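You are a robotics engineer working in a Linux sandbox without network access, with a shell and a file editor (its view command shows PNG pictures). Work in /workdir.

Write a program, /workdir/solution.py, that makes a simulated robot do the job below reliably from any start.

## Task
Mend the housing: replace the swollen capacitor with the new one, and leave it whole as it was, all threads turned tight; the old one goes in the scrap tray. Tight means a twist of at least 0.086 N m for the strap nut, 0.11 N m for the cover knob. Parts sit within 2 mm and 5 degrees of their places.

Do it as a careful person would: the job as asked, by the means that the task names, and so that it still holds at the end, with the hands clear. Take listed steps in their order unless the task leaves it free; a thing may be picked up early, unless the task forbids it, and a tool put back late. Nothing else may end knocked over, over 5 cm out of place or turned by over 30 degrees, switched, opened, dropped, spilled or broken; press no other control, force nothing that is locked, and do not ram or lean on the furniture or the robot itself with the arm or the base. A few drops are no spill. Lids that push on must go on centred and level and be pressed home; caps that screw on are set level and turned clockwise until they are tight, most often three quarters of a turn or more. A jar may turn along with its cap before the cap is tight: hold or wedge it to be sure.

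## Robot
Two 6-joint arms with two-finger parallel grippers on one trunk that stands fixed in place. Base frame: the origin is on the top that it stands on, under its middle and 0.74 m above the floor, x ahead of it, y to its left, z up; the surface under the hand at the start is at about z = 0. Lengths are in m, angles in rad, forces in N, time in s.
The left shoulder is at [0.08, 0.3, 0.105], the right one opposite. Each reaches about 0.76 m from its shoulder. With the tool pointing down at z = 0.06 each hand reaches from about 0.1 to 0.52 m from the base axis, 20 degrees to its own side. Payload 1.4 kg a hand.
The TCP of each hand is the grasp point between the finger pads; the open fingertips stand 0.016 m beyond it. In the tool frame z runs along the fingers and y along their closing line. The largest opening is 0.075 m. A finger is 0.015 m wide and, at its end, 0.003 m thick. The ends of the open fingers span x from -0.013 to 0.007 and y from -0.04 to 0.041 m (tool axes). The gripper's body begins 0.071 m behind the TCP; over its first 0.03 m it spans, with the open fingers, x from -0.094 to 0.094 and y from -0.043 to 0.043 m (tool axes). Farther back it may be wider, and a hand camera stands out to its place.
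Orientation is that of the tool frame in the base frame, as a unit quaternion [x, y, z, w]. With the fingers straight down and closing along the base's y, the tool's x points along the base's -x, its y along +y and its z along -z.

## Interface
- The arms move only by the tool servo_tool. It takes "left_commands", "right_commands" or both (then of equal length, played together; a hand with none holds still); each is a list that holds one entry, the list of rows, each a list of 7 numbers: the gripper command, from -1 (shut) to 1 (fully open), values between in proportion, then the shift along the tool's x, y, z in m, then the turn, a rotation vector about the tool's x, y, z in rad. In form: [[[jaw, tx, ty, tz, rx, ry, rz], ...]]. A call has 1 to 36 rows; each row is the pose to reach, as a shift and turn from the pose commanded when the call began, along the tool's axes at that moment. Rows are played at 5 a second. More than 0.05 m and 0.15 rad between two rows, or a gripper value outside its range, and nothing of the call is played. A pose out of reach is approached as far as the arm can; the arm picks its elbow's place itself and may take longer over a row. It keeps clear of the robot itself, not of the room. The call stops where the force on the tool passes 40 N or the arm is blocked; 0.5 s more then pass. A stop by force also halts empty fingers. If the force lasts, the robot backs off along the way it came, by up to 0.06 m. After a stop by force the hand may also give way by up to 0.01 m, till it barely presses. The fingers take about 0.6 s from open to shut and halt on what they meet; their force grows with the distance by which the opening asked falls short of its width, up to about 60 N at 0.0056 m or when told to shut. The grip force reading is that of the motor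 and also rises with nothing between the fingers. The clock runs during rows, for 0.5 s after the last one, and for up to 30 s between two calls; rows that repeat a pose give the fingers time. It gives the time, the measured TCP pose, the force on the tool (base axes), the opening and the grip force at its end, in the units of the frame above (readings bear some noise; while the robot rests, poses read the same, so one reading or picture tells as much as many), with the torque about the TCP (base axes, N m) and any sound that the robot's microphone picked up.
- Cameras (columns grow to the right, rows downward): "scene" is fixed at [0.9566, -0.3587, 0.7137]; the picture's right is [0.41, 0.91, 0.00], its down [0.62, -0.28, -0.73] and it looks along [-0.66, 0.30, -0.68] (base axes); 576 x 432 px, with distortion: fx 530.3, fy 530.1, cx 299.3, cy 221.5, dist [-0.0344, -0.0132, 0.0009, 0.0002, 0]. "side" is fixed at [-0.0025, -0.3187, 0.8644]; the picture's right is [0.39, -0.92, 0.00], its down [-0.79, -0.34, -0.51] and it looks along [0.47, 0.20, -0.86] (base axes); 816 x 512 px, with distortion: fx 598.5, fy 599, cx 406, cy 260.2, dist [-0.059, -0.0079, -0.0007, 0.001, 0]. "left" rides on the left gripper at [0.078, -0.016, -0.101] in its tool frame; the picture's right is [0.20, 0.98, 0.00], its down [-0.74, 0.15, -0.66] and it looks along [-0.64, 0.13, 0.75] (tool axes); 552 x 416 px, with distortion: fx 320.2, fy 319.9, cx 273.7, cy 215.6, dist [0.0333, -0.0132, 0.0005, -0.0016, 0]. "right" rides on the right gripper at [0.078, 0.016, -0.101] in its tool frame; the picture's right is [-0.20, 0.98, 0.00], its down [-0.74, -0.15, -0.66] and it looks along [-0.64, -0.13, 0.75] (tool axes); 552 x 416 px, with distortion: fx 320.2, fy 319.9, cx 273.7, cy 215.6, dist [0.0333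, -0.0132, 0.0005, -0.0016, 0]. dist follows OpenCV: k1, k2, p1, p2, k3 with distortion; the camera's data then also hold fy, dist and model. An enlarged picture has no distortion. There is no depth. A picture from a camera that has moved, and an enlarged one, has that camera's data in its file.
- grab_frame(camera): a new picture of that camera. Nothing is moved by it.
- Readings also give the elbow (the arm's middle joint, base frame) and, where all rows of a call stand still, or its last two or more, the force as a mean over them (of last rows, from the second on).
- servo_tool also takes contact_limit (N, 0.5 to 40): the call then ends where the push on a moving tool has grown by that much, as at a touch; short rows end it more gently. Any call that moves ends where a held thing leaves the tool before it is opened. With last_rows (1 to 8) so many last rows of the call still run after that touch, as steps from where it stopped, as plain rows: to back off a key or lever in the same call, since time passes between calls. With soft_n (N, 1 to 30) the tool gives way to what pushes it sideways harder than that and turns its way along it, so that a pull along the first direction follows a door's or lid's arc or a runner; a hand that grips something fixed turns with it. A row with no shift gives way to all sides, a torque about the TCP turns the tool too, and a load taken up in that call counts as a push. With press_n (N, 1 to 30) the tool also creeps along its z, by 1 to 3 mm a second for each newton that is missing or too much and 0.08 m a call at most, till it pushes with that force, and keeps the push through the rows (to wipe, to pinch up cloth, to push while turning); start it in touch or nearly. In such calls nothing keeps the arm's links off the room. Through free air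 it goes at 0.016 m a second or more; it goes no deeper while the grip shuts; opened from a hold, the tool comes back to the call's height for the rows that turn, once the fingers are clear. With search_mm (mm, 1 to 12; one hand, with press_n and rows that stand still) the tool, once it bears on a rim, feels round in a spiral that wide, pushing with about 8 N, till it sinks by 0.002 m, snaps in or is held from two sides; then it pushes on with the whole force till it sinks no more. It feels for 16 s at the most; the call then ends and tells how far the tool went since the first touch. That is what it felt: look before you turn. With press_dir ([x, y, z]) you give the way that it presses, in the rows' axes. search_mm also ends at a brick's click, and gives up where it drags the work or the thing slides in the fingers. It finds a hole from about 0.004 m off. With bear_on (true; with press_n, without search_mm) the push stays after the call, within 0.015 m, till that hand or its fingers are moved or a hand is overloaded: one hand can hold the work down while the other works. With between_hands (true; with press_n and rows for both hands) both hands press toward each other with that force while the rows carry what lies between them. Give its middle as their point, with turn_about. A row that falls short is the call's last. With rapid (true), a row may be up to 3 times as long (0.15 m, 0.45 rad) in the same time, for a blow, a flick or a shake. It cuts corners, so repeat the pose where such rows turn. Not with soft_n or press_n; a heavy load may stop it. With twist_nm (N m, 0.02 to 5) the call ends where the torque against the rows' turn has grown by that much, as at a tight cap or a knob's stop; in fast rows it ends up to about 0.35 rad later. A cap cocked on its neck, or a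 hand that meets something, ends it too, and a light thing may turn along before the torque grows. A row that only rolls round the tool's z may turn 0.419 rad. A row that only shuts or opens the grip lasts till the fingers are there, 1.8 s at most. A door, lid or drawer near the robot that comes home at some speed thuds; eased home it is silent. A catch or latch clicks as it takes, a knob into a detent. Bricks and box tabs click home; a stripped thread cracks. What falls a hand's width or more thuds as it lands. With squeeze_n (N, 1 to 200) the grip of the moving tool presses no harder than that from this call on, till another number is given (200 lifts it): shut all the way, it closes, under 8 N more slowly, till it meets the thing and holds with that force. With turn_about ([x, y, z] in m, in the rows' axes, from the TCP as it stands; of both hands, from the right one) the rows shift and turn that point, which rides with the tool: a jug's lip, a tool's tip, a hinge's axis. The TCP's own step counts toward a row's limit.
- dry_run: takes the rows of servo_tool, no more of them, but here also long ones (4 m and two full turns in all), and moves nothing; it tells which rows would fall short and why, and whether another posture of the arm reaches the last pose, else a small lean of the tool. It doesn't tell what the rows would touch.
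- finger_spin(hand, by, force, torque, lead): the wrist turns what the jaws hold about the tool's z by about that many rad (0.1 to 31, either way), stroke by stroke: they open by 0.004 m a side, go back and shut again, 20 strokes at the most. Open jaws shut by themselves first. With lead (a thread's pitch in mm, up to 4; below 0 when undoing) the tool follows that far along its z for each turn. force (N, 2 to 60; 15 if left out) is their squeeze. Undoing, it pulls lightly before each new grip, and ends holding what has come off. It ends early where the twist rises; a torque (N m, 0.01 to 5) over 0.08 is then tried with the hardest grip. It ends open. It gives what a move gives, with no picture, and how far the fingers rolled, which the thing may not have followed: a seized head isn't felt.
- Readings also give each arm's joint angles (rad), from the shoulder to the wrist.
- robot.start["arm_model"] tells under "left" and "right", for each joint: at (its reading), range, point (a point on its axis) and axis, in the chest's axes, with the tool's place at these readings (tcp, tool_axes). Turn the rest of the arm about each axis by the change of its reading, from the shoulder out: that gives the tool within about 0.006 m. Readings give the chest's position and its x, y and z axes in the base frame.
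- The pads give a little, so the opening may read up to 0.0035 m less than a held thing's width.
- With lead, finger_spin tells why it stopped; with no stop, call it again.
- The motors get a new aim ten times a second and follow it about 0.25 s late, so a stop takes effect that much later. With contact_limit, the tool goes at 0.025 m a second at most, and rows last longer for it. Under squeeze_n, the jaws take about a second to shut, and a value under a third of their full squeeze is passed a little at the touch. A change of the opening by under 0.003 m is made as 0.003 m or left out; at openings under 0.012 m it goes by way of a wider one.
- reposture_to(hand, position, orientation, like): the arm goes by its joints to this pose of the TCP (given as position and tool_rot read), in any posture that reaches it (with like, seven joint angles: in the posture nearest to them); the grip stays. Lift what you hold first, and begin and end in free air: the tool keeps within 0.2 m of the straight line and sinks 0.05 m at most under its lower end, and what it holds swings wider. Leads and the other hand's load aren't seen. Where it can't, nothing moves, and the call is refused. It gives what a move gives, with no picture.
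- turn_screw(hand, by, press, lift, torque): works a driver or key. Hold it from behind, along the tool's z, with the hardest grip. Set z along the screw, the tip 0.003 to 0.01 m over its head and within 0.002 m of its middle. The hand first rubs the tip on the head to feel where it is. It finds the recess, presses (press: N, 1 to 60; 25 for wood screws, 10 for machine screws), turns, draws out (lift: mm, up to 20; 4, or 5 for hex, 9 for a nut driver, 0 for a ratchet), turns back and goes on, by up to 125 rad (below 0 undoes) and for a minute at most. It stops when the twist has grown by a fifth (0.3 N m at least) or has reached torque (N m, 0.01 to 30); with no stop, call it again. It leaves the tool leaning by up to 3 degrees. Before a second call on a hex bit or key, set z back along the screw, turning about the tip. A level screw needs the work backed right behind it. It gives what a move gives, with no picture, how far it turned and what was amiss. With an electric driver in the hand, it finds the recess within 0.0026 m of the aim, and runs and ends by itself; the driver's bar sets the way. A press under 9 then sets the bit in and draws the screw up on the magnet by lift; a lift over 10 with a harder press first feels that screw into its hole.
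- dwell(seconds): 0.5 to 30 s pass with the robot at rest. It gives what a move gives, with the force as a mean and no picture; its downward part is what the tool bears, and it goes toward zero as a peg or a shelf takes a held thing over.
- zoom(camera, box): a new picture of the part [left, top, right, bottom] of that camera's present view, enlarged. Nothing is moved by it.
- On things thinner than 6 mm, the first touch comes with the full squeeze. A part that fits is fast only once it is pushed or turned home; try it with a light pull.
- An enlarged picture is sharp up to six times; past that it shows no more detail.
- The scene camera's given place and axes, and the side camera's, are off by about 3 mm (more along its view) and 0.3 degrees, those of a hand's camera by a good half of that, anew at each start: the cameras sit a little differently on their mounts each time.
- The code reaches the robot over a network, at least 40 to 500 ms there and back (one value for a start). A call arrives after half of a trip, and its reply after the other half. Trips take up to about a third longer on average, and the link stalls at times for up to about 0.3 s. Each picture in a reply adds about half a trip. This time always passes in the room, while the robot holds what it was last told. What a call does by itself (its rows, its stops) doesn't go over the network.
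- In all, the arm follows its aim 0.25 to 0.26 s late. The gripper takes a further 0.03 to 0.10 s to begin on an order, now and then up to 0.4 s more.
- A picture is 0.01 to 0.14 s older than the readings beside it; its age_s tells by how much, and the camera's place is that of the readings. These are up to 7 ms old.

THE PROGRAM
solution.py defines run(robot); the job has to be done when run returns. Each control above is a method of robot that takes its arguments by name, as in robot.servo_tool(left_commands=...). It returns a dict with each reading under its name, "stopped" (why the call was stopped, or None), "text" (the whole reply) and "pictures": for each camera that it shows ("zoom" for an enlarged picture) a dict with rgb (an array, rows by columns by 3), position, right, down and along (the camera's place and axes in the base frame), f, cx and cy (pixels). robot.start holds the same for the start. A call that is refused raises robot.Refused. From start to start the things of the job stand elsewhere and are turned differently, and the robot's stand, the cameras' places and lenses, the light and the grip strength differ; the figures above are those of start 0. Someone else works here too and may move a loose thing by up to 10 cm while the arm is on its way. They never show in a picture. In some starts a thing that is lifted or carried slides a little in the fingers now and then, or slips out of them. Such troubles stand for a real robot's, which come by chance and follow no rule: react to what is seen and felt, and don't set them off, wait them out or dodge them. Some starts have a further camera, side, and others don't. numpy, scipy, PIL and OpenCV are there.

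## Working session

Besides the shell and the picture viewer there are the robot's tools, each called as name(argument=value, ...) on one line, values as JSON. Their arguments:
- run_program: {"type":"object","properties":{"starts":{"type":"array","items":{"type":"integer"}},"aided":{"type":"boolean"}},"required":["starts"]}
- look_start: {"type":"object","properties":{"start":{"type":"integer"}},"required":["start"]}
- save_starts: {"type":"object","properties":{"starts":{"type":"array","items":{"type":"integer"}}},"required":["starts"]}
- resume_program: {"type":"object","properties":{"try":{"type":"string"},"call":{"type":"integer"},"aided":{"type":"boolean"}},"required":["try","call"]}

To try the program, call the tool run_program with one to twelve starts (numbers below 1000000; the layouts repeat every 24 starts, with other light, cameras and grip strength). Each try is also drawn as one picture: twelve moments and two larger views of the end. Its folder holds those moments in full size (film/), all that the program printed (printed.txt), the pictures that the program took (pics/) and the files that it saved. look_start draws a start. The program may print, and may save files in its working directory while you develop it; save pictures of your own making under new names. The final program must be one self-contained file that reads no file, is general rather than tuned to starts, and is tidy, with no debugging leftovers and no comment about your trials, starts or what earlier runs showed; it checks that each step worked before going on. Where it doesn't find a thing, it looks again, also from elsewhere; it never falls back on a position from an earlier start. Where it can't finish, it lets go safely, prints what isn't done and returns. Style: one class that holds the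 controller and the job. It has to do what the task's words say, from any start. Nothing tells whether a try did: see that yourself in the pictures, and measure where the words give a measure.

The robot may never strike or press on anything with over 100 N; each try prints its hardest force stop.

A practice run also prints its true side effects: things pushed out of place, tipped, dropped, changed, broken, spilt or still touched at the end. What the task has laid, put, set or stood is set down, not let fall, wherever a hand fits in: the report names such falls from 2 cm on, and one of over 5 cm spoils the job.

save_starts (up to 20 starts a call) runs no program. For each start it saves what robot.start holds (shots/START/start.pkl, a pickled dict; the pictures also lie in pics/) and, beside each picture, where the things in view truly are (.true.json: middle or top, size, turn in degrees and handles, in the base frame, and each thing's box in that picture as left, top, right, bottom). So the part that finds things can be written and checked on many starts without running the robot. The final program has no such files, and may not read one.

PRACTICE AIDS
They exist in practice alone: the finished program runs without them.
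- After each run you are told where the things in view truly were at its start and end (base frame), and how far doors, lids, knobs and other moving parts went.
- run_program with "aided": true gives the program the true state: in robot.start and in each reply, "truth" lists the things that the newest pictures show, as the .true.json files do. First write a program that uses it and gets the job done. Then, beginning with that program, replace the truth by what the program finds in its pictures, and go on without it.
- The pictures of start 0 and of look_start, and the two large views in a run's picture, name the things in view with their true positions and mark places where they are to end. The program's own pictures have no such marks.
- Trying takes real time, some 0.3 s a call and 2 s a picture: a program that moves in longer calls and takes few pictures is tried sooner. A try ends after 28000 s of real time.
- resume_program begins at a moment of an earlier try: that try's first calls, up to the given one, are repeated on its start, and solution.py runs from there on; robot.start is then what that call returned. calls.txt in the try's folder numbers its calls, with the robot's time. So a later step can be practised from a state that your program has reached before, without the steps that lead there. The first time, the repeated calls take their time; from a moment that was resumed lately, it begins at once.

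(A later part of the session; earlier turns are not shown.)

```bash
cd /workdir; cat src/b_vision.py src/d_parts.py | head -c 29500
```

```text
# ------------------------------------------------------------------ pictures

def make_view(picture):
    """A picture without distortion, with its camera's pose and lens."""
    rgb = picture["rgb"]
    focal = np.array([picture["f"], picture.get("fy", picture["f"])], float)
    centre = np.array([picture["cx"], picture["cy"]], float)
    if picture.get("dist") is not None:
        lens = np.array([[focal[0], 0, centre[0]], [0, focal[1], centre[1]], [0, 0, 1]])
        rgb = cv2.undistort(rgb, lens, np.asarray(picture["dist"], float))
    axes = Rotation.from_matrix(np.array([picture["right"], picture["down"], picture["along"]]).T).as_matrix()
    image = cv2.GaussianBlur(np.log(rgb.astype(np.float32) + 16), (0, 0), 0.9)
    return SimpleNamespace(rgb=rgb, image=image, focal=focal, centre=centre, size=np.array(rgb.shape[1::-1]),
                           pose=pose(picture["position"], axes), blind=np.zeros(rgb.shape[:2], np.uint8))


def project(view, points):
    local = carry(inverse(view.pose), points)
    return local[..., :2] / np.maximum(local[..., 2:], 1e-4) * view.focal + view.centre


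def back_project(view, pixels, height):
    """Where the rays through these pixels meet a level plane."""
    flat = (np.asarray(pixels, float) - view.centre) / view.focal
    rays = np.concatenate([flat, np.ones_like(flat[..., :1])], -1) @ view.pose[:3, :3].T
    return view.pose[:3, 3] + rays * ((height - view.pose[2, 3]) / np.minimum(rays[..., 2:], -1e-3))


def sample(image, pixels, method=cv2.INTER_LINEAR):
    grid = np.clip(pixels, -1e4, 1e4).astype(np.float32).reshape(len(pixels), -1, 2)
    values = [cv2.remap(image, grid[k:k + 30000], None, method, borderMode=cv2.BORDER_REPLICATE) for k in range(0, len(grid), 30000)]
    return np.concatenate(values).reshape(pixels.shape[:-1] + image.shape[2:])


def in_sight(view, pixels, margin=4):
    inside = np.all((pixels > margin) & (pixels < view.size - 1 - margin), axis=-1)
    return inside & (sample(view.blind, pixels, cv2.INTER_NEAREST) == 0)


def paint(view, mask, points, grow=0):
    """Mark the convex outline of these points in a mask of the view."""
    hull = cv2.convexHull(np.clip(project(view, points), -2e4, 2e4).round().astype(np.int32))
    cv2.fillConvexPoly(mask, hull, 1)
    if grow >= 1:
        cv2.polylines(mask, [hull], True, 1, int(2 * grow))


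# An outline is an array of rows: point, tangent, outward direction, polarity (1: brighter outside, 0: either).

def edge(start, end, outward, polarity=0, spacing=1.5 * MM):
    start, end = np.asarray(start, float), np.asarray(end, float)
    count = max(2, int(np.linalg.norm(end - start) / spacing + 0.37))
    points = start + (end - start) * (np.arange(count)[:, None] + 0.5) / count
    return np.c_[points, np.tile(np.r_[unit(end - start), unit(outward), polarity], (count, 1))]


def ring(centre, radius, eye, count, polarity=0, side="all", rounding=0.0):
    """A level circle: all of it, its 'near' or 'far' half, or the 'brow' of a rounded upper edge."""
    angles = (np.arange(count) + 0.5) / count * 2 * np.pi
    out = np.c_[np.cos(angles), np.sin(angles), 0 * angles]
    along = np.cross(EZ, out)
    points = np.asarray(centre, float) + radius * out
    sight = unit(eye - points)
    toward = (sight * out).sum(1)
    if side == "brow":
        out = unit(np.cross(along, sight))
        points = points + rounding * out
    keep = {"all": toward > -2, "near": toward > 0.04, "far": toward < -0.04, "brow": toward < 0.0}[side]
    return np.c_[points, along, out, np.full(count, polarity)][keep]


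def flanks(centre, radius, low, high, eye, polarity=0, spacing=1.5 * MM):
    """The two sides of an upright cylinder."""
    offset = eye[:2] - centre[:2]
    if np.linalg.norm(offset) < 1.05 * radius:
        return np.zeros((0, 10))
    spread = np.arccos(radius / np.linalg.norm(offset))
    sides = [level(heading(offset) + sign * spread) for sign in (1, -1)]
    foot = np.r_[centre[:2], 0]
    return np.vstack([edge(foot + radius * out + low * EZ, foot + radius * out + high * EZ, out, polarity, spacing) for out in sides])


def barrel(radius, low, high, eye, count, rounding=0.0):
    """An upright cylinder whose upper edge may be rounded."""
    parts = [flanks(np.zeros(3), radius, low + 0.5 * MM, high - rounding - 0.5 * MM, eye, 0, MM)]
    for height, up, soft in ((low, -1, 0.0), (high, 1, rounding)):
        rim = ring(EZ * (height - up * soft), radius - soft, eye, count)
        sight = unit(eye - rim[:, :3])
        side, end = (sight * rim[:, 6:9]).sum(1) > 0, up * sight[:, 2] > 0
        out = unit(np.cross(rim[:, 3:6], sight))
        rim[:, 6:9] = out * np.where((out * (rim[:, 6:9] + up * EZ)).sum(1) < 0, -1, 1)[:, None]
        rim[:, :3] += soft * rim[:, 6:9]
        parts.append(rim[side != end if soft else side | end])
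    return np.vstack(parts)


def oblong(centre, length, width, corner, spacing=MM):
    """The straight sides of a level rectangle, short of its corners."""
    sides = [(sign * across * breadth / 2, along * (span / 2 - corner))
             for along, across, span, breadth in ((EX, EY, length, width), (EY, EX, width, length)) for sign in (1, -1)]
    return np.vstack([edge(centre + out - reach, centre + out + reach, out, 0, spacing) for out, reach in sides])


def block(place, size, eye, polarity=0, rounding=0.0, creases=False, spacing=1.5 * MM):
    """The contour of a box with rounded edges, centred at place; with creases, also the edges between seen faces."""
    half, local = np.asarray(size) / 2, carry(inverse(place), eye)
    parts = [np.zeros((0, 10))]
    for along in range(3):
        for signs in ((1, 1), (1, -1), (-1, 1), (-1, -1)):
            faces = np.delete(np.eye(3), along, 0) * np.array(signs)[:, None]
            middle, reach = faces.sum(0) * (half - rounding), np.eye(3)[along] * (half[along] - rounding - 0.5 * MM)
            seen = faces @ (local - middle) > 0
            if seen.sum() == 1:
                out = unit(np.cross(reach, local - middle))
                out *= np.sign(out @ faces.sum(0))
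                parts.append(edge(middle + rounding * out - reach, middle + rounding * out + reach, out, polarity, spacing))
            elif seen.all() and creases:
                out = unit(faces.sum(0))
                parts.append(edge(middle + rounding * out - reach, middle + rounding * out + reach, faces[0] - faces[1], 0, spacing))
    return placed(place, np.vstack(parts))


def placed(place, outline):
    return np.c_[carry(place, outline[:, :3]), outline[:, 3:6] @ place[:3, :3].T, outline[:, 6:9] @ place[:3, :3].T, outline[:, 9]]


def unhidden(outline, eye, cylinders=(), boxes=()):
    """The part of an outline that no upright cylinder (x, y, radius, low, high) or box (place, size) hides."""
    points = outline[:, :3]
    rays = eye - points + 1e-9
    seen = np.ones(len(points), bool)
    for x, y, radius, low, high in cylinders:
        limits = np.sort((np.array([low, high]) - points[:, 2:]) / rays[:, 2:], axis=1).clip(0, 1)
        flat = points[:, :2] - (x, y)
        nearest = np.clip(-(flat * rays[:, :2]).sum(1) / (rays[:, :2] ** 2).sum(1), limits[:, 0], limits[:, 1])
        seen &= (limits[:, 1] <= limits[:, 0]) | (np.linalg.norm(flat + nearest[:, None] * rays[:, :2], axis=1) > radius)
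    for place, size in boxes:
        local, turned = carry(inverse(place), points), rays @ place[:3, :3]
        limits = np.sort([(sign * np.asarray(size) / 2 - local) / turned for sign in (-1, 1)], axis=0)
        seen &= limits[0].max(1).clip(0, 1) >= limits[1].min(1).clip(0, 1)
    return outline[seen]


def trace(view, shape, place):
    """The visible points of a shape at this place, their pixels, their normals in the picture and polarities."""
    outline = shape(carry(inverse(place), view.pose[:3, 3]))
    points = carry(place, outline[:, :3])
    pixels = project(view, points)
    along = project(view, points + 1e-4 * outline[:, 3:6] @ place[:3, :3].T) - pixels
    out = project(view, points + 1e-4 * outline[:, 6:9] @ place[:3, :3].T) - pixels
    normals = unit(along[:, ::-1] * (1, -1))
    normals *= np.where((normals * out).sum(1) < 0, -1, 1)[:, None]
    seen = in_sight(view, pixels) if len(pixels) else np.zeros(0, bool)
    return points[seen], pixels[seen], normals[seen], outline[seen, 9]


def edge_strength(slopes, polarity):
    """How clear an edge these colour slopes make, from 0 to 1."""
    size = np.sqrt((slopes ** 2).mean(-1))
    size = np.where(polarity * slopes.mean(-1) < 0, 0, size)
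    return size / (size + 0.05)


def measure_edges(view, shape, place, reach):
    """For each point of the shape, how far the nearest clear edge lies (m), and how a nudge of the shape changes that."""
    points, pixels, normals, polarity = trace(view, shape, place)
    if len(points) < 3:
        return np.zeros((0, 6)), np.zeros(0), np.zeros(0), np.zeros(0)
    local = carry(inverse(view.pose), points)
    grain = local[:, 2] / view.focal[0]
    steps = np.arange(-1, 1.001, 1 / np.ceil(max(2.5, reach / np.median(grain)) * 1.5))
    span = np.maximum(2.5, reach / grain)
    line = pixels[:, None] + (steps * span[:, None])[..., None] * normals[:, None]
    sideways = normals[:, None, ::-1] * (1, -1)
    profile = sum(sample(view.image, line + k * sideways, cv2.INTER_CUBIC) for k in (-2, -0.7, 0.7, 2)) / 4
    spacing = span * (steps[1] - steps[0])
    strength = edge_strength(np.gradient(profile, axis=1) / spacing[:, None, None], polarity[:, None])
    left, middle, right = strength[:, :-2], strength[:, 1:-1], strength[:, 2:]
    crests = np.where((middle >= left) & (middle > right), middle * (1 - 0.4 * steps[1:-1] ** 2), 0)
    rows, best = np.arange(len(points)), crests.argmax(1)
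    left, middle, right = left[rows, best], middle[rows, best], right[rows, best]
    fine = np.clip(0.5 * (left - right) / np.minimum(left - 2 * middle + right, -1e-9), -0.5, 0.5)
    gaps = (steps[best + 1] * span + fine * spacing) * grain
    rates = np.c_[normals, -(normals * local[:, :2]).sum(1) / local[:, 2]] @ view.pose[:3, :3].T
    rates = np.c_[rates, np.cross(points - place[:3, 3], rates)]
    return rates, gaps, np.clip((crests[rows, best] - 0.15) / 0.3, 0, 1), grain


def fit_shape(views, shape, place, spread, reaches, prior=None):
    """Refine a shape's place by the edges in these views; spread is the doubt about each of its six freedoms."""
    prior = place if prior is None else prior
    stiffness = np.diag(1 / np.square(spread))
    information, support, count = np.zeros((6, 6)), 0.0, 0
    for reach in reaches:
        rates, gaps, clarity, grain = map(np.concatenate, zip(*(measure_edges(view, shape, place, reach) for view in views)))
        count = len(gaps)
        if count < 6:
            break
        noise = np.hypot(np.hypot(0.4 * grain, 0.08 * MM), reach / 12)
        step = np.zeros(6)
        for tolerance in (8, 4, 2.5, 2, 2):
            agreement = 1 / (1 + ((gaps - rates @ step) / (tolerance * noise)) ** 2) ** 2
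            weighted = rates.T * (clarity * agreement / noise ** 2) / 4
            information = weighted @ rates
            step = np.linalg.solve(information + stiffness, weighted @ gaps + stiffness @ difference(prior, place))
        place = nudged(place, step)
        support = (clarity * (np.abs(gaps - rates @ step) < 3 * noise)).mean()
    return SimpleNamespace(place=place, information=information, support=support, count=count)


def shift_scores(view, shape, place, shifts, blur=1.0):
    """How well the shape's outline meets edges when it is moved in the picture by each of these pixel shifts."""
    _, pixels, normals, polarity = trace(view, shape, place)
    if len(pixels) < 6:
        return np.zeros(len(shifts))
    cache = view.__dict__.setdefault("slopes", {})
    if blur not in cache:
        soft = cv2.GaussianBlur(view.image, (0, 0), blur)
        cache[blur] = [cv2.Sobel(soft, cv2.CV_32F, dx, 1 - dx) * np.float32(np.hypot(1, blur) / 8) for dx in (1, 0)]
    moved = pixels[:, None] + shifts
    slopes = sum(sample(part, moved) * normals[:, k, None, None].astype(np.float32) for k, part in enumerate(cache[blur]))
    return edge_strength(slopes, polarity[:, None]).mean(0)


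def slide_shape(view, shape, place, reach, count=12):
    """Slide a shape across the line of sight to where its outline meets the most edges; gives place and score."""
    grain = carry(inverse(view.pose), place[:3, 3])[2] / view.focal[0]
    steps = np.linspace(-1, 1, 2 * count + 1) * reach / grain
    shifts = np.stack(np.meshgrid(steps, steps), -1).reshape(-1, 2)
    scores = shift_scores(view, shape, place, shifts, max(1.0, round(0.5 * (steps[1] - steps[0]))))
    return shifted(place, view.pose[:3, :2] @ shifts[scores.argmax()] * grain), scores.max()


def track(view, shape, place, reach, spread):
    """The best fit of a shape that lies within reach of this place."""
    reaches = np.array([2.5, 1.5, 1, 0.7]) * MM
    starts = [place] + [slide_shape(view, shape, place, share * reach)[0] for share in (1, 0.5)]
    return max((fit_shape([view], shape, start, spread, reaches, place) for start in starts), key=lambda fit: fit.support)


def recognise(view, shape, places, reach, spread, reaches):
    """The best fit of a shape that lies about as in one of these places."""
    slid = sorted((slide_shape(view, shape, place, reach, 8) + (place[2, 3],) for place in places), key=lambda entry: -entry[1])
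    fits = []
    for place, _, height in slid[:6]:
        place = pose(back_project(view, project(view, place[:3, 3]), height), place[:3, :3])
        fits.append(fit_shape([view], shape, place, spread, reaches))
    return max(fits, key=lambda fit: fit.count * (fit.support - 0.6) if fit.support > 0.6 else fit.support - 0.6)


# Ranges of log(red / green), log(blue / green) and log brightness, all relative to the table's wood.
WOOD = np.array([0.11, -0.25])
COLOURS = {"wood": ((-0.045, 0.07), (-0.1, 0.07), (-0.38, 0.6)), "board": ((0.015, 0.1), (-0.13, -0.01), (-0.7, 0.1)),
           "brown": ((0.1, 0.35), (-0.27, 0.06), (-1.4, 0.1)), "brass": ((-0.2, 0.5), (-3, -0.28), (-3, 1)),
           "red": ((0.38, 3), (-0.7, 0.3), (-3, 1)), "blue": ((-3, -0.1), (0.3, 3), (-3, 1)),
           "soot": ((-0.2, 0.35), (-0.3, 0.3), (-3, -0.8))}


def tint(view, colour):
    """Which pixels have this colour."""
    if not hasattr(view, "tones"):
        tones = np.dstack([view.image[..., ::2] - view.image[..., 1:2], view.image.mean(-1)])
        wood = tones[(np.abs(tones[..., :2] - WOOD) < (0.08, 0.1)).all(-1) & (tones[..., 2] > 4.3)]
        wood = wood[wood[:, 2] >= np.percentile(wood[:, 2], 40)] if len(wood) > 5000 else np.array([[*WOOD, 5.1]])
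        view.tones = tones - np.median(wood, axis=0)
    low, high = np.array(COLOURS[colour]).T
    return ((view.tones > low) & (view.tones < high)).all(-1).astype(np.float32)


def spot_values(view, values, points, offsets):
    """The values at these offsets (m) across the line of sight from each point; 0 where they are not seen."""
    depth = carry(inverse(view.pose), points)[:, 2].clip(0.01)
    pixels = project(view, points)[:, None] + offsets * (view.focal[0] / depth)[:, None, None]
    seen = in_sight(view, pixels, 1) & (depth > 0.05)[:, None]
    return sample(values, pixels) * seen


def blob_scores(view, colour, points, inner, outer):
    """How well a patch of this colour, between the two radii in size, fits round each point."""
    circle = np.array([level(angle)[:2] for angle in np.arange(12) * np.pi / 6])
    offsets = np.vstack([circle[::2] * 0.45 * inner, circle * inner, circle * outer])
    values = cv2.blur(tint(view, colour), (3, 3)) - 0.15
    return spot_values(view, values, points, offsets) @ np.r_[[1 / 18] * 18, [-1 / 12] * 12]


def peaks(points, scores, apart, least, count):
    """The indices of the best scores whose points lie this far apart."""
    scores, found = scores.copy(), []
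    while len(found) < count and scores.max() > least:
        found.append(scores.argmax())
        scores[np.linalg.norm(points[:, :2] - points[found[-1], :2], axis=1) < apart] = -np.inf
    return found


def lattice(centre, reach, step):
    steps = np.arange(-reach, reach + step / 2, step)
    return np.stack(np.meshgrid(steps + centre[0], steps + centre[1], [0.0], indexing="ij"), -1).reshape(-1, 3)


def pattern_scores(view, marks, weights, points, yaws):
    """How well a pattern of dark and light marks fits the view, at each of these points and turns."""
    if not hasattr(view, "ink"):
        grey = view.image.mean(-1)
        paper = cv2.morphologyEx(grey, cv2.MORPH_CLOSE, np.ones((71, 71), np.uint8))
        view.ink = cv2.GaussianBlur(np.where(paper > np.percentile(grey, 90) - 0.7, ((paper - grey) / 0.8).clip(0, 1), 0.4) - 0.4, (0, 0), 2)
        view.ink = (view.ink * (view.blind == 0)).astype(np.float32)
    to_camera = inverse(view.pose)
    origins = carry(to_camera, points).astype(np.float32)
    scores = []
    for yaw in yaws:
        local = origins[:, None] + (marks @ (to_camera[:3, :3] @ rot(EZ * yaw)).T).astype(np.float32)
        pixels = local[..., :2] / local[..., 2:].clip(1e-3) * view.focal.astype(np.float32) + view.centre.astype(np.float32)
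        scores.append(cv2.remap(view.ink, pixels.clip(-1e4, 1e4), None, cv2.INTER_LINEAR) @ weights)
    return np.array(scores).T


# ------------------------------------------------------------------ the things of the job

# Each thing's frame lies under its middle as it stands upright. The housing's x runs along the strap.
CENTRE = np.zeros(3)
STUDS = np.array([[-31.25, -31.25, 0], [31.25, -31.25, 0]]) * MM
SOCKET = STUDS.mean(0)
SWITCH = brick(-26.3, 28.2, 23.4, 19.4, 15, 32.2, 35.3 * DEG)
TERMINAL = brick(27.3, 28.3, 30.4, 14, 15, 27.4, -35.3 * DEG)
PLATE, STRAP_GRIP = brick(0, 0, 76, 14, 0, 2.3), brick(0, 0, 23.7, 11.8, 2.3, 13.6)
PLUG, CAN = brick(0, 0, 24, 10, 0, 7), brick(0, 0, 38, 20, 7, 37)
PLANK, RAILS = brick(0, 0, 120, 120, 0, 11), [brick(0, y, 38, 5, 11, 20) for y in (8, -8)]
SHEET = pose((0, -0.0965, 0.002), rot(EX * 60 * DEG))


def foot_outline(eye):
    return np.vstack([ring(EZ * 0.3 * MM, 70 * MM, eye, 150, 1, "near"),
                      ring(EZ * 10.6 * MM, 66.05 * MM, eye, 150, 1, "brow", 4.37 * MM)])


def dome_outline(eye):
    outline = np.vstack([ring(EZ * 53.13 * MM, 55.19 * MM, eye, 150, 1, "brow", 7 * MM),
                         ring(EZ * 10.9 * MM, 64.9 * MM, eye, 150, 1, "near"),
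                         ring(EZ * 60 * MM, 14 * MM, eye, 40, 1, "near")])
    return unhidden(outline, eye, [(0, 0, 0.0605, 0, 0.0555), (0, 0, 0.016, 0.066, 0.092)])


def cover_outline(eye):
    boss = np.vstack([barrel(14.05 * MM, 0.06, 71.75 * MM, eye, 48), ring(EZ * 71.75 * MM, 4.85 * MM, eye, 24, 1)])
    return np.vstack([dome_outline(eye), boss[boss[:, 2] > 0.0602]])


def closed_outline(eye):
    foot = unhidden(foot_outline(eye), eye, [(0, 0, 0.0605, 0, 0.0715), (0, 0, 0.0632, 0, 0.024)])
    return np.vstack([foot, placed(pose(0.016 * EZ), dome_outline(eye - 0.016 * EZ))])


def open_outline(inside):
    """The open housing with these parts in it."""
    post = [(0, 0, 0.0048, 0.015, 0.0975)]
    pillars = [(x, y, 0.0054, 0.015, 0.055) for x, y, _ in STUDS]
    nuts = [(x, y, 0.0098, 0.057, 0.075) for k, (x, y, _) in enumerate(STUDS) if f"nut {k + 1}" in inside]
    loose = [brick(0, -31.25, 43, 25, 16, 56)] if any("capacitor" in name for name in inside) else []
    if "strap" in inside:
        loose += [brick(0, -31.25, 77, 15, 54.5, 58.5), brick(0, -31.25, 25.5, 13.5, 57, 70)]

    def shape(eye):
        rim = np.vstack([unhidden(foot_outline(eye), eye, [(0, 0, 0.0665, 0.02, 0.025)]),
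                         ring(EZ * 23.4 * MM, 66 * MM, eye, 150, 1, "brow", MM),
                         ring(EZ * 23.35 * MM, 63 * MM, eye, 120, -1, "near"),
                         ring(EZ * 14.9 * MM, 62 * MM, eye, 120, -1, "far")])
        blocks = np.vstack([block(*SWITCH, eye, 1, MM), block(*TERMINAL, eye, 0, 0.7 * MM, True),
                            ring(SWITCH[0][:3, 3] + 12.6 * MM * EZ, 3.8 * MM, eye, 16, -1, "far"),
                            oblong(SOCKET + 23.8 * MM * EZ, 0.038, 0.022, MM), oblong(SOCKET + 23.8 * MM * EZ, 0.025, 0.011, MM)])
        stem = np.vstack([flanks(CENTRE, 3.9 * MM, 0.025, 0.082, eye, 0, 2 * MM), flanks(CENTRE, 4.1 * MM, 0.087, 0.094, eye, 0, MM),
                          ring(EZ * 0.097, 3.1 * MM, eye, 16)])
        legs = np.vstack([part for stud in STUDS for part in (flanks(stud, 4.8 * MM, 0.025, 0.054, eye, 0, 2 * MM),
                          flanks(stud, 2.5 * MM, 0.059, 0.065, eye, 0, MM), ring(stud + 67.9 * MM * EZ, 1.5 * MM, eye, 12))])
        parts = [unhidden(rim, eye, post + pillars + nuts, loose + [grown(SWITCH, MM), grown(TERMINAL, MM)]),
                 unhidden(blocks[blocks[:, 2] > 0.017], eye, post + pillars + nuts, loose),
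                 unhidden(stem, eye, pillars + nuts, loose), unhidden(legs, eye, post + nuts, loose)]
        if "strap" in inside:
            parts.append(unhidden(block(pose(SOCKET + 55.3 * MM * EZ) @ STRAP_GRIP[0], STRAP_GRIP[1], eye, 0, MM), eye, post + nuts))
        return np.vstack(parts)
    return shape


def knob_outline(eye):
    bore = ring(CENTRE, 4.2 * MM, eye, 28 if eye[2] < -0.02 else 0)
    return np.vstack([barrel(12.2 * MM, 0, 17.7 * MM, eye, 48, 3.9 * MM), bore])


def nut_outline(eye):
    return np.vstack([barrel(8.55 * MM, 0, 11.85 * MM, eye, 40), ring(EZ * (11.85 * MM if eye[2] > 6 * MM else 0), 2.9 * MM, eye, 16)])


def strap_outline(eye):
    holes = [ring((x, 0, 2.3 * MM), 3 * MM, eye, 20) for x in STUDS[:, 0]]
    plate = unhidden(np.vstack([oblong(2.3 * MM * EZ, 0.076, 0.014, 4 * MM, 2 * MM), *holes]), eye, boxes=[grown(STRAP_GRIP, 0.4 * MM)])
    return np.vstack([plate, block(*STRAP_GRIP, eye, 0, MM, spacing=MM)])


def capacitor_outline(eye):
    plug = block(*PLUG, eye, 0, MM, spacing=MM)
    return np.vstack([unhidden(block(*CAN, eye, 0, 1.3 * MM), eye, boxes=[brick(0, 0, 25, 11, -0.5, 6.5)]),
                      unhidden(plug[plug[:, 2] < 6 * MM], eye, boxes=[grown(CAN, 0.4 * MM)])])


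def tray_outline(eye):
    return np.vstack([block(*brick(0, 0, 130, 110, 0, 30), eye, 1, MM, spacing=3 * MM), oblong(0.03 * EZ, 0.124, 0.104, 8 * MM, 8 * MM)])


def board_outline(eye):
    return np.vstack([block(*PLANK, eye, 1, 0.7 * MM, spacing=3 * MM)] + [block(*rail, eye, 0, 0.5 * MM) for rail in RAILS])


def leaflet_marks():
    """Points on the leaflet's face, weighted by how dark its drawings make them."""
    x, y = np.meshgrid(np.linspace(-195, 195, 16), np.linspace(12, 285, 11))
    drawings = [(-152, 75, 37, 1), (50, 70, 44, 1), (151, 67, 45, 1), (-51, 38, 42, 0.5), (-152, 186, 40, 0.7),
                (-51, 186, 38, 0.5), (50, 186, 38, 0.4), (151, 186, 38, 0.35)]
    dark = sum(depth * np.clip((radius - np.hypot(x - a, y - b)) / 14 + 0.5, 0, 1) for a, b, radius, depth in drawings)
    weights = (dark - cv2.GaussianBlur(dark, (0, 0), 1.6, borderType=cv2.BORDER_REFLECT)).ravel()
    return carry(SHEET, np.c_[x.ravel(), y.ravel(), 0 * weights] * MM), weights / weights.clip(0).sum()


def kind(outline, solids, colour=None, radii=(0, 0), period=0.0, **handling):
    """What a thing looks like: radii bound its patch of colour, period is the turn after which it looks the same (0: any)."""
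    points = np.vstack([skin(solid, max(4 * MM, solid[1].max() / 7)) for solid in solids])
    return SimpleNamespace(outline=outline, solids=solids, colour=colour, radii=np.array(radii) * MM, period=period, skin=points,
                           middle=(points.min(0) + points.max(0)) / 2, size=np.ptp(points, axis=0), **handling)


def part(outline, solids, colour, radii, period, hold, width, opening, squeeze, leans, entry, rest=0.0, pitch=0.0, twist=0.0):
    """A part of the housing, in mm: the height and width at which it is held, the height over its seat at which it
    first meets the housing, and that at which its thread begins."""
    return kind(outline, solids, colour, radii, period, hold=hold * MM, width=width * MM, opening=opening * MM, squeeze=squeeze,
                leans=leans, entry=entry * MM, rest=rest * MM, pitch=pitch * MM, twist=twist)


HOUSING = kind(closed_outline, [drum(0, 0, 70, 0, 15), drum(0, 0, 4.2, 15, 97), SWITCH, TERMINAL, brick(0, -31.25, 38, 22, 15, 24)]
               + [drum(x, y, *rest) for x, y, _ in STUDS / MM for rest in ((4.8, 15, 55.3), (2.5, 55.3, 68))]
               + [brick(*level(turn)[:2] * 65, 5, 34, 15, 24, turn) for turn in np.arange(12) * np.pi / 6], "brown", (42, 95))
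TRAY = kind(tray_outline, [brick(0, 0, 130, 110, 0, 4)] + [brick(x, 0, 3.5, 110, 0, 30) for x in (63.5, -63.5)]
            + [brick(0, y, 130, 3.5, 0, 30) for y in (53.5, -53.5)], "red", (36, 100), np.pi)
BOARD = kind(board_outline, [PLANK, *RAILS], "board", (36, 100), np.pi)
LEAFLET = kind(None, [(SHEET @ pose((0, 0.152, -0.005)), np.array([0.44, 0.325, 0.03])), brick(0, 45, 300, 120, 0, 150)])
COVER = part(cover_outline, [drum(0, 0, 62, 0, 60), drum(0, 0, 65, 8, 12), drum(0, 0, 14, 60, 72)], "brown", (36, 90), 0,
             68.4, 28, 50, 30, (0.3, 0.38, 0.46, 0.54), 81)
KNOB = part(knob_outline, [drum(0, 0, 12.5, 0, 18)], "brass", (7, 21), 0, 8.5, 24, 34, 20, (0.22, 0.3, 0.12, 0.4), 9, 7.5, 1.25, 0.18)
NUT = part(nut_outline, [drum(0, 0, 8.7, 0, 12)], "brass", (5, 15), 0, 9.4, 17, 24, 20, (0.22, 0.3, 0.12, 0.4), 10.3, 5.1, 0.8, 0.13)
STRAP = part(strap_outline, [PLATE, STRAP_GRIP], "red", (5, 19), np.pi, 8.7, 23.5, 32, 25, (0.1, 0.2, 0.3, 0.0, 0.4), 12.6)
CAPACITOR = part(capacitor_outline, [PLUG, CAN], "blue", (9, 30), np.pi, 31, 37.5, 42.5, 40, (0.1, 0.2, 0.3, 0.0, 0.4), 5.8)
SWOLLEN = SimpleNamespace(**{**vars(CAPACITOR), "colour": "soot"})

# The parts in the order in which they come off, with their seats in the housing.
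PARTS = {"knob": (KNOB, 88 * MM * EZ), "cover": (COVER, 16 * MM * EZ), "nut 1": (NUT, STUDS[0] + 57.6 * MM * EZ),
         "nut 2": (NUT, STUDS[1] + 57.6 * MM * EZ), "strap": (STRAP, SOCKET + 55.3 * MM * EZ),
         "old capacitor": (SWOLLEN, SOCKET + 18 * MM * EZ), "new capacitor": (CAPACITOR, SOCKET + 18 * MM * EZ)}


def postures(kind):
    """The ways in which a part may lie, as rotations."""
    yaws = np.arange(0, 2 * np.pi, 15 * DEG)
    if kind is COVER:
        return [np.eye(3)]
    if not kind.period:
        return [np.eye(3)] + [rot(EZ * yaw) @ rot(EX * np.pi / 2) for yaw in yaws] + [rot(EX * np.pi)] * (kind is KNOB)
    tilts = [rot(EX * tilt * DEG) for tilt in (70, 90, 110)] + [rot(EY * np.pi / 2)] * (kind is not STRAP)
    return [rot(EZ * yaw) @ tilt for tilt in tilts for yaw in yaws] + [rot(EZ * yaw) @ rot(EX * tilt) for tilt in (0, np.pi) for yaw in yaws[:12]]


def find_posture(view, kind, middle):
    """The best fit of a part that lies in any way about this point."""
    places = [pose(middle - turn @ kind.middle, turn) for turn in postures(kind)]
    spread, reaches = np.r_[0.01, 0.01, 0.006, 0.15, 0.15, 0.15], np.array([3, 2, 1.5, 1, 0.7]) * MM
    erect, tumbled = ([place for place in places if (place[2, 2] > 0.99) == up] for up in (True, False))
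    fits = [recognise(view, kind.outline, group, 0.3 * kind.size.max() + 0.004, spread, reaches) for group in (erect, tumbled) if group]
    return max(fits, key=lambda fit: (fit.count > 25) * (fit.support + 0.04 * (fit.place[2, 2] > 0.98)))


def squared(kind, local):
    """A part's place in the tool frame once the pads have pushed it into line between them."""
    closing = local[1, :3]
    if kind.period or abs(closing[2]) > 0.7:
        index = np.abs(closing).argmax() if kind.period else 2
        axis = np.eye(3)[index] * np.sign(closing[index])
    else:
        axis = unit(closing * (1, 1, 0))
    turn = rot(np.cross(local[:3, :3] @ axis, EY)) @ local[:3, :3]
    centre = kind.middle if abs(closing[2]) > 0.7 else kind.hold * EZ
    return pose(carry(local, centre) * (1, 0, 1) - turn @ centre, turn)


def screened(shape, place, solids):
    """The shape of a thing at this place, less what these solids hide."""
    cylinders = [(*at[:2, 3], size[0], at[2, 3] - size[1] / 2, at[2, 3] + size[1] / 2) for at, size in solids if len(size) == 2]
    boxes = [grown(solid, MM) for solid in solids if len(solid[1]) == 3]
    return lambda eye: placed(inverse(place), unhidden(placed(place, shape(eye)), carry(place, eye), cylinders, boxes))


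def masked(view, solids):
    """A copy of the view that is blind to these solids."""
    view = SimpleNamespace(**{**vars(view), "blind": view.blind.copy()})
    for solid in solids:
        points = skin(solid, solid[1].max() / 2)
        points = points[carry(inverse(view.pose), points)[:, 2] > 0.02]
        if len(points):
            paint(view, view.blind, points)
    return view


def find_patches(views, kind, centre=(0.15, 0), reach=0.7):
    """Places on the table where a patch of the thing's colour and size shows, the likeliest first, with their scores."""
    points = lattice(centre, reach, kind.radii[0] / 2)
    scores = sum(blob_scores(view, kind.colour, points + kind.middle[2] * EZ, *kind.radii) for view in views)
    return [(points[index], scores[index]) for index in peaks(points, scores, kind.radii[1], 0.15, 4)]


def find_flat(views, kind, *region):
    """The place of a large thing that stands flat on the table, or None."""
    best = 0.95, None
    for point, score in find_patches(views, kind, *region):
        fits = []
        for view in views:
            centre = point
            for reach 
```

```bash
cd /workdir; cat src/b_vision.py src/d_parts.py | tail -c +29501
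```

```text
in (0.036, 0.014):
                places = [upright(centre, yaw) for yaw in np.arange(0, kind.period or 0.1, 10 * DEG)]
                fits.append(recognise(view, kind.outline, places, reach, np.r_[0.02, 0.02, 1e-4, 1e-3, 1e-3, 0.2], np.array([6, 4, 3, 2]) * MM))
                centre = fits[-1].place[:3, 3]
        fit = max(fits, key=lambda entry: entry.support * entry.count)
        best = max(best, (fit.support + 0.6 * score, flattened(fit.place)), key=lambda entry: entry[0])
    return best[1]


def find_leaflet(views, housing):
    """The place of the leaflet, whose face is turned toward the housing, or None."""
    marks, weights = leaflet_marks()
    points, yaws = lattice(housing, 0.54, 0.03), np.arange(0, 2 * np.pi, 9 * DEG)
    offsets = housing[:2] - points[:, :2]
    ahead, aside = offsets @ np.array([np.sin(yaws), -np.cos(yaws)]), offsets @ np.array([np.cos(yaws), np.sin(yaws)])
    scores = sum(pattern_scores(view, marks, weights, points, yaws) for view in views) * ((ahead > 0.17) & (np.abs(aside) < 0.3))
    best = 0.32, None
    for index in peaks(points, scores.max(1), 0.05, 0.1, 8):
        point, yaw = points[index], yaws[scores[index].argmax()]
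        for step in (0.008, 0.003):
            near, turns = lattice(point, 4 * step, step), yaw + np.arange(-4, 5) * 5 * step
            fine = sum(pattern_scores(view, marks, weights, near, turns) for view in views)
            point, yaw = near[fine.max(1).argmax()], turns[fine.max(0).argmax()]
        best = max(best, (fine.max(), upright(point, yaw)), key=lambda entry: entry[0])
    return best[1]
```

```bash
cd /workdir; cat src/e_control.py; cat dev/mix.py
```

```text
# ------------------------------------------------------------------ the job

class Unfinished(Exception):
    """The job cannot go on."""


class Mishap(Exception):
    """A step went wrong and may be tried again."""


# What the readings miss, and where the housing stands: the joints' offsets, ripple and play, the shift and tilt of the arm's
# foot, the shift of the hand off its roll axis, the turn of its camera about the fingertips, and the housing's x, y and yaw.
BEND, FOOT, HAND, CAMERA, SITE = slice(0, 19), slice(19, 24), slice(24, 27), slice(27, 30), slice(30, 33)
FIX_DOUBT = np.r_[np.r_[1.2, 1.2, 1.2, 2, 2, 3, [0.25] * 12, 0.05] * DEG, [5 * MM] * 3, [0.7 * DEG] * 2,
                  MM, MM, 0.3 * MM, [0.2 * DEG] * 3, 4 * MM, 4 * MM, 0.05]
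FLEX = np.array([0, 0.05, 0.12, 0.33, 1.1, 0]) * DEG  # how far each joint gives for each N m
PLAY = np.array([-0.12, 0, 0, 0, 0, 0]) * DEG  # how far each joint stays behind its motor
SLACK = np.array([3.5, 6.5, 9, 5.5, 2, 4]) * 1e-3  # how far each joint trails its command
STRETCHED = 0.9  # the angle of the elbow under which the arm is slow to settle
ROLLS = np.array([0, 0.5, -0.5, 1, -1, 1.3, -1.3, 1.55, -1.55, 1.8, -1.8])  # yaws of the hand from the outward direction
WIDE = 0.075
HOVER = 0.024  # the height over a part of the housing at which the hand arrives and leaves
# Where a part is tried, round the place at which its seat is seen.
PROBES = [CENTRE] + [radius * MM * level(turn * 2 * np.pi / count) for radius, count in ((1.1, 6), (2.1, 9)) for turn in range(count)]


class Job:
    def __init__(self, robot):
        self.robot = robot
        self.reading = robot.start
        self.arms = {side: self.read_arm(side) for side in ("left", "right")}
        self.arm = self.arms["right"]
        self.things = {}
        self.held = None
        self.sightings = []
        self.reserved = {}
        self.cells = lattice((0.15, 0), 0.7, 0.005)
        self.bare = np.zeros(len(self.cells), bool)
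        self.yaw_known = False

    # -------------------------------------------------------------- readings

    def read_arm(self, side):
        start = self.robot.start
        model = start["arm_model"][side]
        chest = pose(start["chest position"], np.array(start["chest axes"], float).T)
        limits = np.array(model["range"])[JOINTS]
        tool = pose(model["tcp"], Rotation.from_matrix(np.array(model["tool_axes"]).T).as_matrix())
        arm = SimpleNamespace(side=side, at=np.array(model["at"])[JOINTS], low=limits[:, 0], high=limits[:, 1],
                              points=carry(chest, np.array(model["point"])[JOINTS]), tool=chest @ tool,
                              axes=unit(np.array(model["axis"])[JOINTS]) @ chest[:3, :3].T, lens=make_view(start["pictures"][side]),
                              lens_shift=np.zeros(3), jaw=1.0, sense=0.0, lead=np.zeros(6), guess=0 * FIX_DOUBT, fix=0 * FIX_DOUBT)
        arm.mount = inverse(self.read_pose(arm)) @ arm.lens.pose
        arm.skin = hand_skin(arm.mount)
        return arm

    def value(self, name, arm=None):
        return np.asarray(self.reading[f"{(arm or self.arm).side}_{name}"], float)

    def joints(self, arm=None):
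        return self.value("joint angles", arm)[JOINTS]

    def gap(self):
        return float(self.value("finger_gap"))

    def read_pose(self, arm=None):
        arm = arm or self.arm
        return pose(self.value("position", arm), chain(arm, self.joints(arm))[0][:3, :3])

    def fine_joints(self):
        """The joint readings, refined by the finer reading of the hand's position."""
        q = self.joints()
        tool, points, axes = chain(self.arm, q)
        return q + np.linalg.pinv(jacobian(tool[:3, 3], points, axes)[:3], 0.05) @ (self.value("position") - tool[:3, 3])

    def bending(self, q, sense):
        """How the corrections of the joints act on their angles."""
        return np.c_[np.eye(6), np.diag(np.sin(2 * q)), np.diag(np.cos(2 * q)), np.eye(6)[0] * sense]

    def true_arm(self, q, sense=None):
        """The arm's model with the corrections that hold near this posture."""
        arm, sense = self.arm, self.arm.sense if sense is None else sense
        error = FLEX * gravity_torques(*chain(arm, q)) + PLAY * sense + self.bending(q, sense) @ arm.fix[BEND]
        foot = nudged(pose(arm.points[0]), np.r_[arm.fix[FOOT], 0]) @ pose(-arm.points[0])
        return SimpleNamespace(at=arm.at - error, points=carry(foot, arm.points), axes=arm.axes @ foot[:3, :3].T,
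                               tool=foot @ arm.tool @ pose(arm.fix[HAND]), low=arm.low, high=arm.high)

    def true_chain(self, q, sense=None):
        return chain(self.true_arm(q, sense), q)

    def true_pose(self, q, read, sense):
        return self.true_chain(q, sense)[0] @ inverse(chain(self.arm, q)[0]) @ read

    def tool(self):
        """Where the hand truly is, as far as is known."""
        return self.true_pose(self.joints(), self.read_pose(), self.arm.sense)

    def camera_mount(self):
        return pose(TIP, rot(self.arm.fix[CAMERA])) @ pose(self.arm.lens_shift - TIP) @ self.arm.mount

    def housing(self):
        x, y, yaw = self.arm.fix[SITE]
        return upright((x, y, 0), yaw)

    def outward(self, point):
        return heading(point - self.arm.points[0])

    def hand_yaw(self):
        tool = self.tool()
        out = self.outward(tool[:3, 3])
        return out + wrap(facing(tool) - out)

    def reach(self, points, arm=None):
        """How far points lie from the arm's base, seen from above."""
        return np.linalg.norm((points - (arm or self.arm).points[0])[..., :2], axis=-1)

    def joints_for(self, goal, near=None, margin=0.04):
        """The joint readings at which the hand truly is at goal, or None."""
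        arm, q = self.arm, near
        if near is None:
            out, q = self.outward(goal[:3, 3]), arm.at.copy()
            q[0] += arm.axes[0, 2] * wrap(out - self.outward(arm.tool[:3, 3]))
            q[5] += np.sign(arm.axes[5, 2]) * wrap(facing(goal) - out)
            if not arm.low[5] - 0.5 < q[5] < arm.high[5] + 0.5:
                return None
        for _ in range(2):
            q = solve_joints(self.true_arm(q), goal, q, margin)
            if q is None:
                break
        return q

    # -------------------------------------------------------------- learning the arm's errors

    def note(self, view, place, information, flat=False):
        """Take a sighting of the housing, or of something flat on the table, into the arm's corrections."""
        turn = np.kron(np.eye(2), view.pose[:3, :3])
        self.sightings.append(SimpleNamespace(q=view.q, sense=view.sense, read=view.read, flat=flat,
                                              seen=inverse(view.pose) @ place, information=turn.T @ information @ turn))
        self.calibrate(view.q)
        self.place_view(view)
        return view.pose @ self.sightings[-1].seen

    def calibrate(self, near):
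        """Fit the corrections to all sightings, trusting most the recent ones from postures like this one."""
        arm = self.arm
        for _ in range(3):
            normal = np.diag(1 / FIX_DOUBT ** 2)
            target = normal @ (arm.guess - arm.fix)
            for age, sighting in enumerate(self.sightings[::-1]):
                tool, points, axes = self.true_chain(sighting.q, sighting.sense)
                tool = tool @ inverse(chain(arm, sighting.q)[0]) @ sighting.read
                camera = tool @ self.camera_mount()
                place = camera @ sighting.seen
                by_joints = jacobian(place[:3, 3], points, axes)
                by_turn = jacobian(place[:3, 3], carry(tool, TIP), tool[:3, :3].T)
                by_tilt = jacobian(place[:3, 3], points[:1], np.eye(3)[:2])
                rates = np.c_[by_joints @ self.bending(sighting.q, sighting.sense), np.eye(6)[:, :3], by_tilt,
                              np.eye(6)[:, :3] @ tool[:3, :3], by_turn, -np.eye(6)[:, [0, 1, 5]] * (not sighting.flat)]
                turn = np.kron(np.eye(2), camera[:3, :3])
                spread = np.linalg.inv(turn @ sighting.information @ turn.T + 1e-3 * np.eye(6))
                slack = (0.01 + min(0.09, 0.3 * np.abs(sighting.q - near).max() + 0.02 * age)) * DEG
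                doubt = [1, 1, 0.7 * MM, 0.5 * DEG, 0.5 * DEG, 10] if sighting.flat else [0.1 * MM] * 3 + [0.1 * DEG] * 3
                weight = np.linalg.inv(spread + by_joints @ by_joints.T * slack ** 2 + np.diag(doubt) ** 2)
                error = difference(flattened(place) if sighting.flat else self.housing(), place)
                sighting.misfit = error @ weight @ error
                weight /= 1 + sighting.misfit / 60
                normal += rates.T @ weight @ rates
                target += rates.T @ weight @ error
            arm.fix += np.linalg.solve(normal, target)

    def move_housing(self, place):
        """Take it that the housing now stands at this place, and keep what its sightings have taught."""
        place = flattened(place)
        change = inverse(self.housing()) @ place
        for sighting in self.sightings:
            if not sighting.flat:
                sighting.seen = sighting.seen @ change
        step = np.r_[place[:2, 3], heading(place[:3, 0])] - self.arm.fix[SITE]
        self.arm.guess[SITE] += step
        self.arm.fix[SITE] += step

    # -------------------------------------------------------------- moving

    def command(self, rows, bound=False, **options):
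        """Play rows, and keep track of how far each joint's command leads the joint; bound: something holds the hand."""
        arm, before = self.arm, self.fine_joints()
        aim = chain(arm, before + arm.lead)[0] @ pose(rows[-1][1:4], rot(rows[-1][4:]))
        self.reading = self.robot.servo_tool(**{f"{arm.side}_commands": [rows]}, **options)
        stopped = self.reading["stopped"]
        aimed = None if stopped else solve_joints(arm, aim, self.joints(), -0.1)
        if not stopped and (aimed is None or aimed[2] < STRETCHED or not bound and (np.abs(aimed - self.joints()) > SLACK + 0.02).any()):
            self.come_to_rest()
        after = self.fine_joints()
        arm.sense = float(np.clip(arm.sense + (after[0] - before[0]) / 0.003, -1, 1))
        arm.lead = np.zeros(6) if aimed is None else aimed - after
        if not bound:
            arm.lead = np.clip(arm.lead, -SLACK, SLACK)
        if self.held and self.gap() < 0.4 * self.held.width:
            raise Mishap(f"the {self.let_fall().name} slipped out of the fingers")
        if stopped and "twist_nm" not in options:
            raise Mishap(f"a move was cut short: {stopped}")
        return stopped

    def come_to_rest(self):
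        for _ in range(6):
            before, self.reading = self.value("position"), self.robot.dwell(seconds=0.5)
            if np.linalg.norm(self.value("position") - before) < 0.8 * MM:
                break

    def play(self, path, jaw=None, **options):
        """Move through these joint readings, taking up the joints' slack, after setting the jaw if that is given."""
        arm, rows, stopped = self.arm, [], None
        last, lead, poses = self.fine_joints(), np.clip(arm.lead, -SLACK, SLACK), []
        for q in path:
            lead, last = np.clip(lead + 1.5 * (q - last), -SLACK, SLACK), q
            poses.append(chain(arm, np.clip(q + lead, arm.low, arm.high))[0])
        if jaw is not None:
            arm.jaw, rows = jaw, [[jaw, 0, 0, 0, 0, 0, 0]]
        while (poses or rows) and not stopped:
            origin, last, turn = inverse(chain(arm, self.fine_joints() + arm.lead)[0]), np.eye(4), np.zeros(3)
            while poses:
                step = difference(origin @ poses[0], last)
                count = int(max(np.linalg.norm(step[:3]) / 0.048, np.linalg.norm(step[3:]) / (0.44 if "rapid" in options else 0.148))) + 1
                if len(rows) + count > 36:
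                    break
                for k in range(count):
                    row = nudged(last, step * (k + 1) / count)
                    turn = unwound(rotvec(row), turn)
                    rows.append([arm.jaw, *row[:3, 3].tolist(), *turn.tolist()])
                last = origin @ poses.pop(0)
            stopped, rows = self.command(rows, **options), []
        return stopped

    def straight(self, goal, pace=0.03, start=None, near=None, margin=0.005):
        """Joint readings along a straight line to goal, or None where the arm cannot follow it."""
        start, near = (self.tool(), self.joints()) if start is None else (start, near)
        step = difference(goal, start)
        count = int(max(np.linalg.norm(step[:3]) / pace, np.linalg.norm(step[3:]) / min(0.13, 20 * pace))) + 1
        path = []
        for k in range(count):
            near = self.joints_for(nudged(start, step * (k + 1) / count), near, margin)
            if near is None:
                return None
            path.append(near)
        return path

    def slide(self, goal, pace=0.02, **options):
        path = self.straight(goal, pace)
        if path is None:
            raise Mishap("a place is out of the arm's reach")
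        return self.play(path, **options)

    def settle(self, goal, tolerance=0.5 * MM, tries=3):
        """Creep to goal until the hand rests within tolerance of it."""
        for _ in range(tries):
            error = difference(goal, self.tool())
            if np.linalg.norm(error[:3]) + 0.03 * np.linalg.norm(error[3:]) < tolerance:
                break
            self.slide(goal, 0.01)

    def sweep(self, q0, q1):
        """Joint readings in even steps from one posture to another."""
        fine = [chain(self.arm, q0 + (q1 - q0) * share)[0] for share in np.linspace(0, 1, 9)]
        steps = np.array([difference(b, a) for a, b in zip(fine, fine[1:])])
        length = max(np.linalg.norm(steps[:, :3], axis=1).max() / 0.04, np.linalg.norm(steps[:, 3:], axis=1).max() / 0.13)
        count = int(max(8 * length, np.abs(q1 - q0).max() / 0.16)) + 1
        return [q0 + (q1 - q0) * (k + 1) / count for k in range(count)]

    def set_jaw(self, opening=None, **options):
        """Open the fingers to this width, or shut them."""
        self.play([], jaw_for(opening), **options)


# ---- development only
import pickle, time, traceback, glob, io, os
np.set_printoptions(precision=1, suppress=True, linewidth=170)
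KINDS={k:globals()[k] for k in 'HOUSING TRAY BOARD LEAFLET COVER KNOB NUT STRAP CAPACITOR SWOLLEN'.split()}
class Pk(pickle.Pickler):
    def persistent_id(s,o): return next((k for k,v in KINDS.items() if v is o),None)
class Un(pickle.Unpickler):
    def persistent_load(s,k): return KINDS[k]
class Proxy:
    def __init__(s,robot): s.r=robot; s.start=robot.start; s.Refused=robot.Refused; s.n=0; s.truth={}
    def __getattr__(s,k):
        f=getattr(s.r,k)
        def g(**a):
            r=f(**a); s.n+=1
            for k,t in enumerate(r.get('truth') or []): s.truth[t['name']+(str(k%2) if 'nut' in t['name'] else '')]=t
            return r
        return g
FITS=[]; _fit=fit_shape
def fit_shape(views,shape,*a,**k):
    f=_fit(views,shape,*a,**k); f.view=views[0]; f.shape=shape; FITS.append(f); return f
TRACE=open('trace.txt','w')
class Dev(Job):
    def __init__(s,robot,resume=None):
        robot=Proxy(robot); s.calls=[]; s.views=[]; s.first=0; s.nv=0; s.t0=time.time()
        if resume:
            d=Un(open(glob.glob('/workdir/runs/%s_*/%d.ck'%resume)[0],'rb')).load(); robot.start=d.pop('start'); robot.n=d.pop('n'); vars(s).update(d); s.robot=robot; s.first=resume[1]
            for a in s.arms.values(): a.skin=hand_skin(a.mount)
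        else: super().__init__(robot)
    def log(s,*a): print('%d %.0f'%(s.robot.n,s.reading['t']),*a,file=TRACE,flush=True)
    def checkpoint(s,name):
        d={k:v for k,v in vars(s).items() if k not in('robot','views','calls','t0')}
        Pk(open('%s.ck'%name,'wb')).dump(dict(d,start=s.robot.start,n=s.robot.n))
    def steps(s):
        def wrap_(k,words,step):
            def f(*a):
                if s.first<=k:
                    s.first=k+1; s.checkpoint(k); s.log('== STEP',k,words,'real %.0f'%(time.time()-s.t0))
                try: return step(*a)
                except (Mishap,Unfinished) as e:
                    s.log('!!',type(e).__name__,e,'@','>'.join(x.name for x in traceback.extract_tb(e.__traceback__)[1:] if x.name not in('g','f'))); s.room_pic(); raise
            return f
        return [(w,wrap_(k,w,st),*n) for k,(w,st,*n) in enumerate(super().steps())][s.first:LAST]
    def room_pic(s):
        if PEEK: s.robot.grab_frame(camera='scene')
    def look(s,*a,**k):
        v=super().look(*a,**k); v.n=s.nv=s.nv+1; v.call=s.robot.n; s.views.append(v); return v
    def command(s,rows,bound=False,**o):
        try: return super().command(rows,bound,**o)
        finally:
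            r=s.reading; h=s.arm.side; extra=[l for l in r['text'].split('\n') if 'heard' in l or 'short' in l]
            s.calls.append(dict(n=s.robot.n,rows=rows,o=o,tool=s.tool(),lead=s.arm.lead,housing=s.housing(),rd={k:v for k,v in r.items() if k not in('pictures','truth')}))
            if extra or r['stopped']: s.log('   call',str(r['stopped'])[:60],*[x[:100] for x in extra],'F',np.array(r[h+'_wrist_force']),'Tz',r[h+'_wrist_torque'][2])
    def save(s):
        Pk(open('log.pkl','wb')).dump(dict(views=[{k:x for k,x in vars(v).items() if k not in('image','slopes','tones','ink')} for v in s.views],calls=s.calls,arm=s.arm,sightings=s.sightings,truth=s.robot.truth))
    def press(s,goal,depth,*a,**k):
        h=super().press(goal,depth,*a,**k); s.log('  press %.0f -> %.1f'%(depth*1e3,h*1e3),'off',difference(s.tool(),goal)[:2]*1e3,'F',s.value('wrist_force')); return h
    def grasp(s,t,w):
        try: super().grasp(t,w)
        finally: s.log(' grasp',t.name,'%.1f/%.1f'%(s.gap()*1e3,w*1e3),'lean %.0f'%(np.arccos(-s.tool()[2,2])/DEG))
    def release(s,holder,place,o):
        s.log(' release',s.held.name,holder,place[:3,3]*1e3,'tilt %.0f'%(np.arccos(min(1,place[2,2]))/DEG)); super().release(holder,place,o)
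    def stroke(s,t,grip,a,b,rise,pull=0.0,*x,**k):
        r=super().stroke(t,grip,a,b,rise,pull,*x,**k)
        if k.get('bound'): s.log('  stroke %.2f pull %.0f raised %.1f dz %.1f gap %.1f Tz %.2f'%(s.hand_yaw()-a,pull*1e3,t.raised*1e3,(s.tool()[2,3]-s.place_on_thread(t)[2]-grip[2,3])*1e3,s.gap()*1e3,s.value('wrist_torque')[2]),'STOP' if r else '')
        return r
def traced(name,what):
    def g(s,*a,**k):
        t=s.things['housing'] if what=='housing' else s.held if what=='held' else a[0] if what=='arg' else None
        FITS.clear(); P=(t.local if what=='held' else s.place(t)) if t else None; r=getattr(Job,name)(s,*a,**k); out=''
        if t: Q=t.local if what=='held' else s.place(t); d=difference(Q,P); out='%s d%s r%s'%(t.name,d[:3]*1e3,d[3:]/DEG)
        if FITS:
            f=next((f for f in FITS if t and np.allclose(f.place[:3,3],t.local[:3,3])),None) or max(FITS[-6:],key=lambda f:f.support)
            v=s.views[-1]; im=v.rgb.copy(); im[v.blind>0]=(im[v.blind>0]*.7+[40,0,40]).astype(np.uint8)
            if f.view.rgb is v.rgb:
                for u in trace(f.view,f.shape,f.place)[1]: cv2.circle(im,tuple(np.round(u*16).astype(int)),12,(0,255,0),-1,cv2.LINE_AA,4)
            cv2.imwrite('v%03d.jpg'%v.n,im[...,::-1]); out+=' sup %.2f n%d v%d'%(f.support,f.count,v.n)
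        if what in('arg','housing'):
            m=s.middle(t); c=[x['centre'] for n,x in s.robot.truth.items() if 'centre' in x and {'old':'swollen','housing':'brown'}.get(t.name.split()[0],t.name.split()[0]) in n]
            if c: out+=' err%s'%(min((m-x for x in c),key=np.linalg.norm)*1e3).round()
        if what=='housing' and s.sightings: out+=' mis %.0f'%s.sightings[-1].misfit
        s.log('  '+name,'' if r is True or r is np.True_ else str(r),out); return r
    setattr(Dev,name,g)
for n,w in(('sight_housing','housing'),('sight_held','held'),('sight','arg'),('spot','arg'),('sight_flat','arg'),('find_camera',None),('sight_seated','arg')):
    if hasattr(Job,n): traced(n,w)
RESUME=None; LAST=None; PEEK=False
def run(robot):
    j=Dev(robot,RESUME)
    try: j.mend()
    finally: j.save(); j.checkpoint(99)
```

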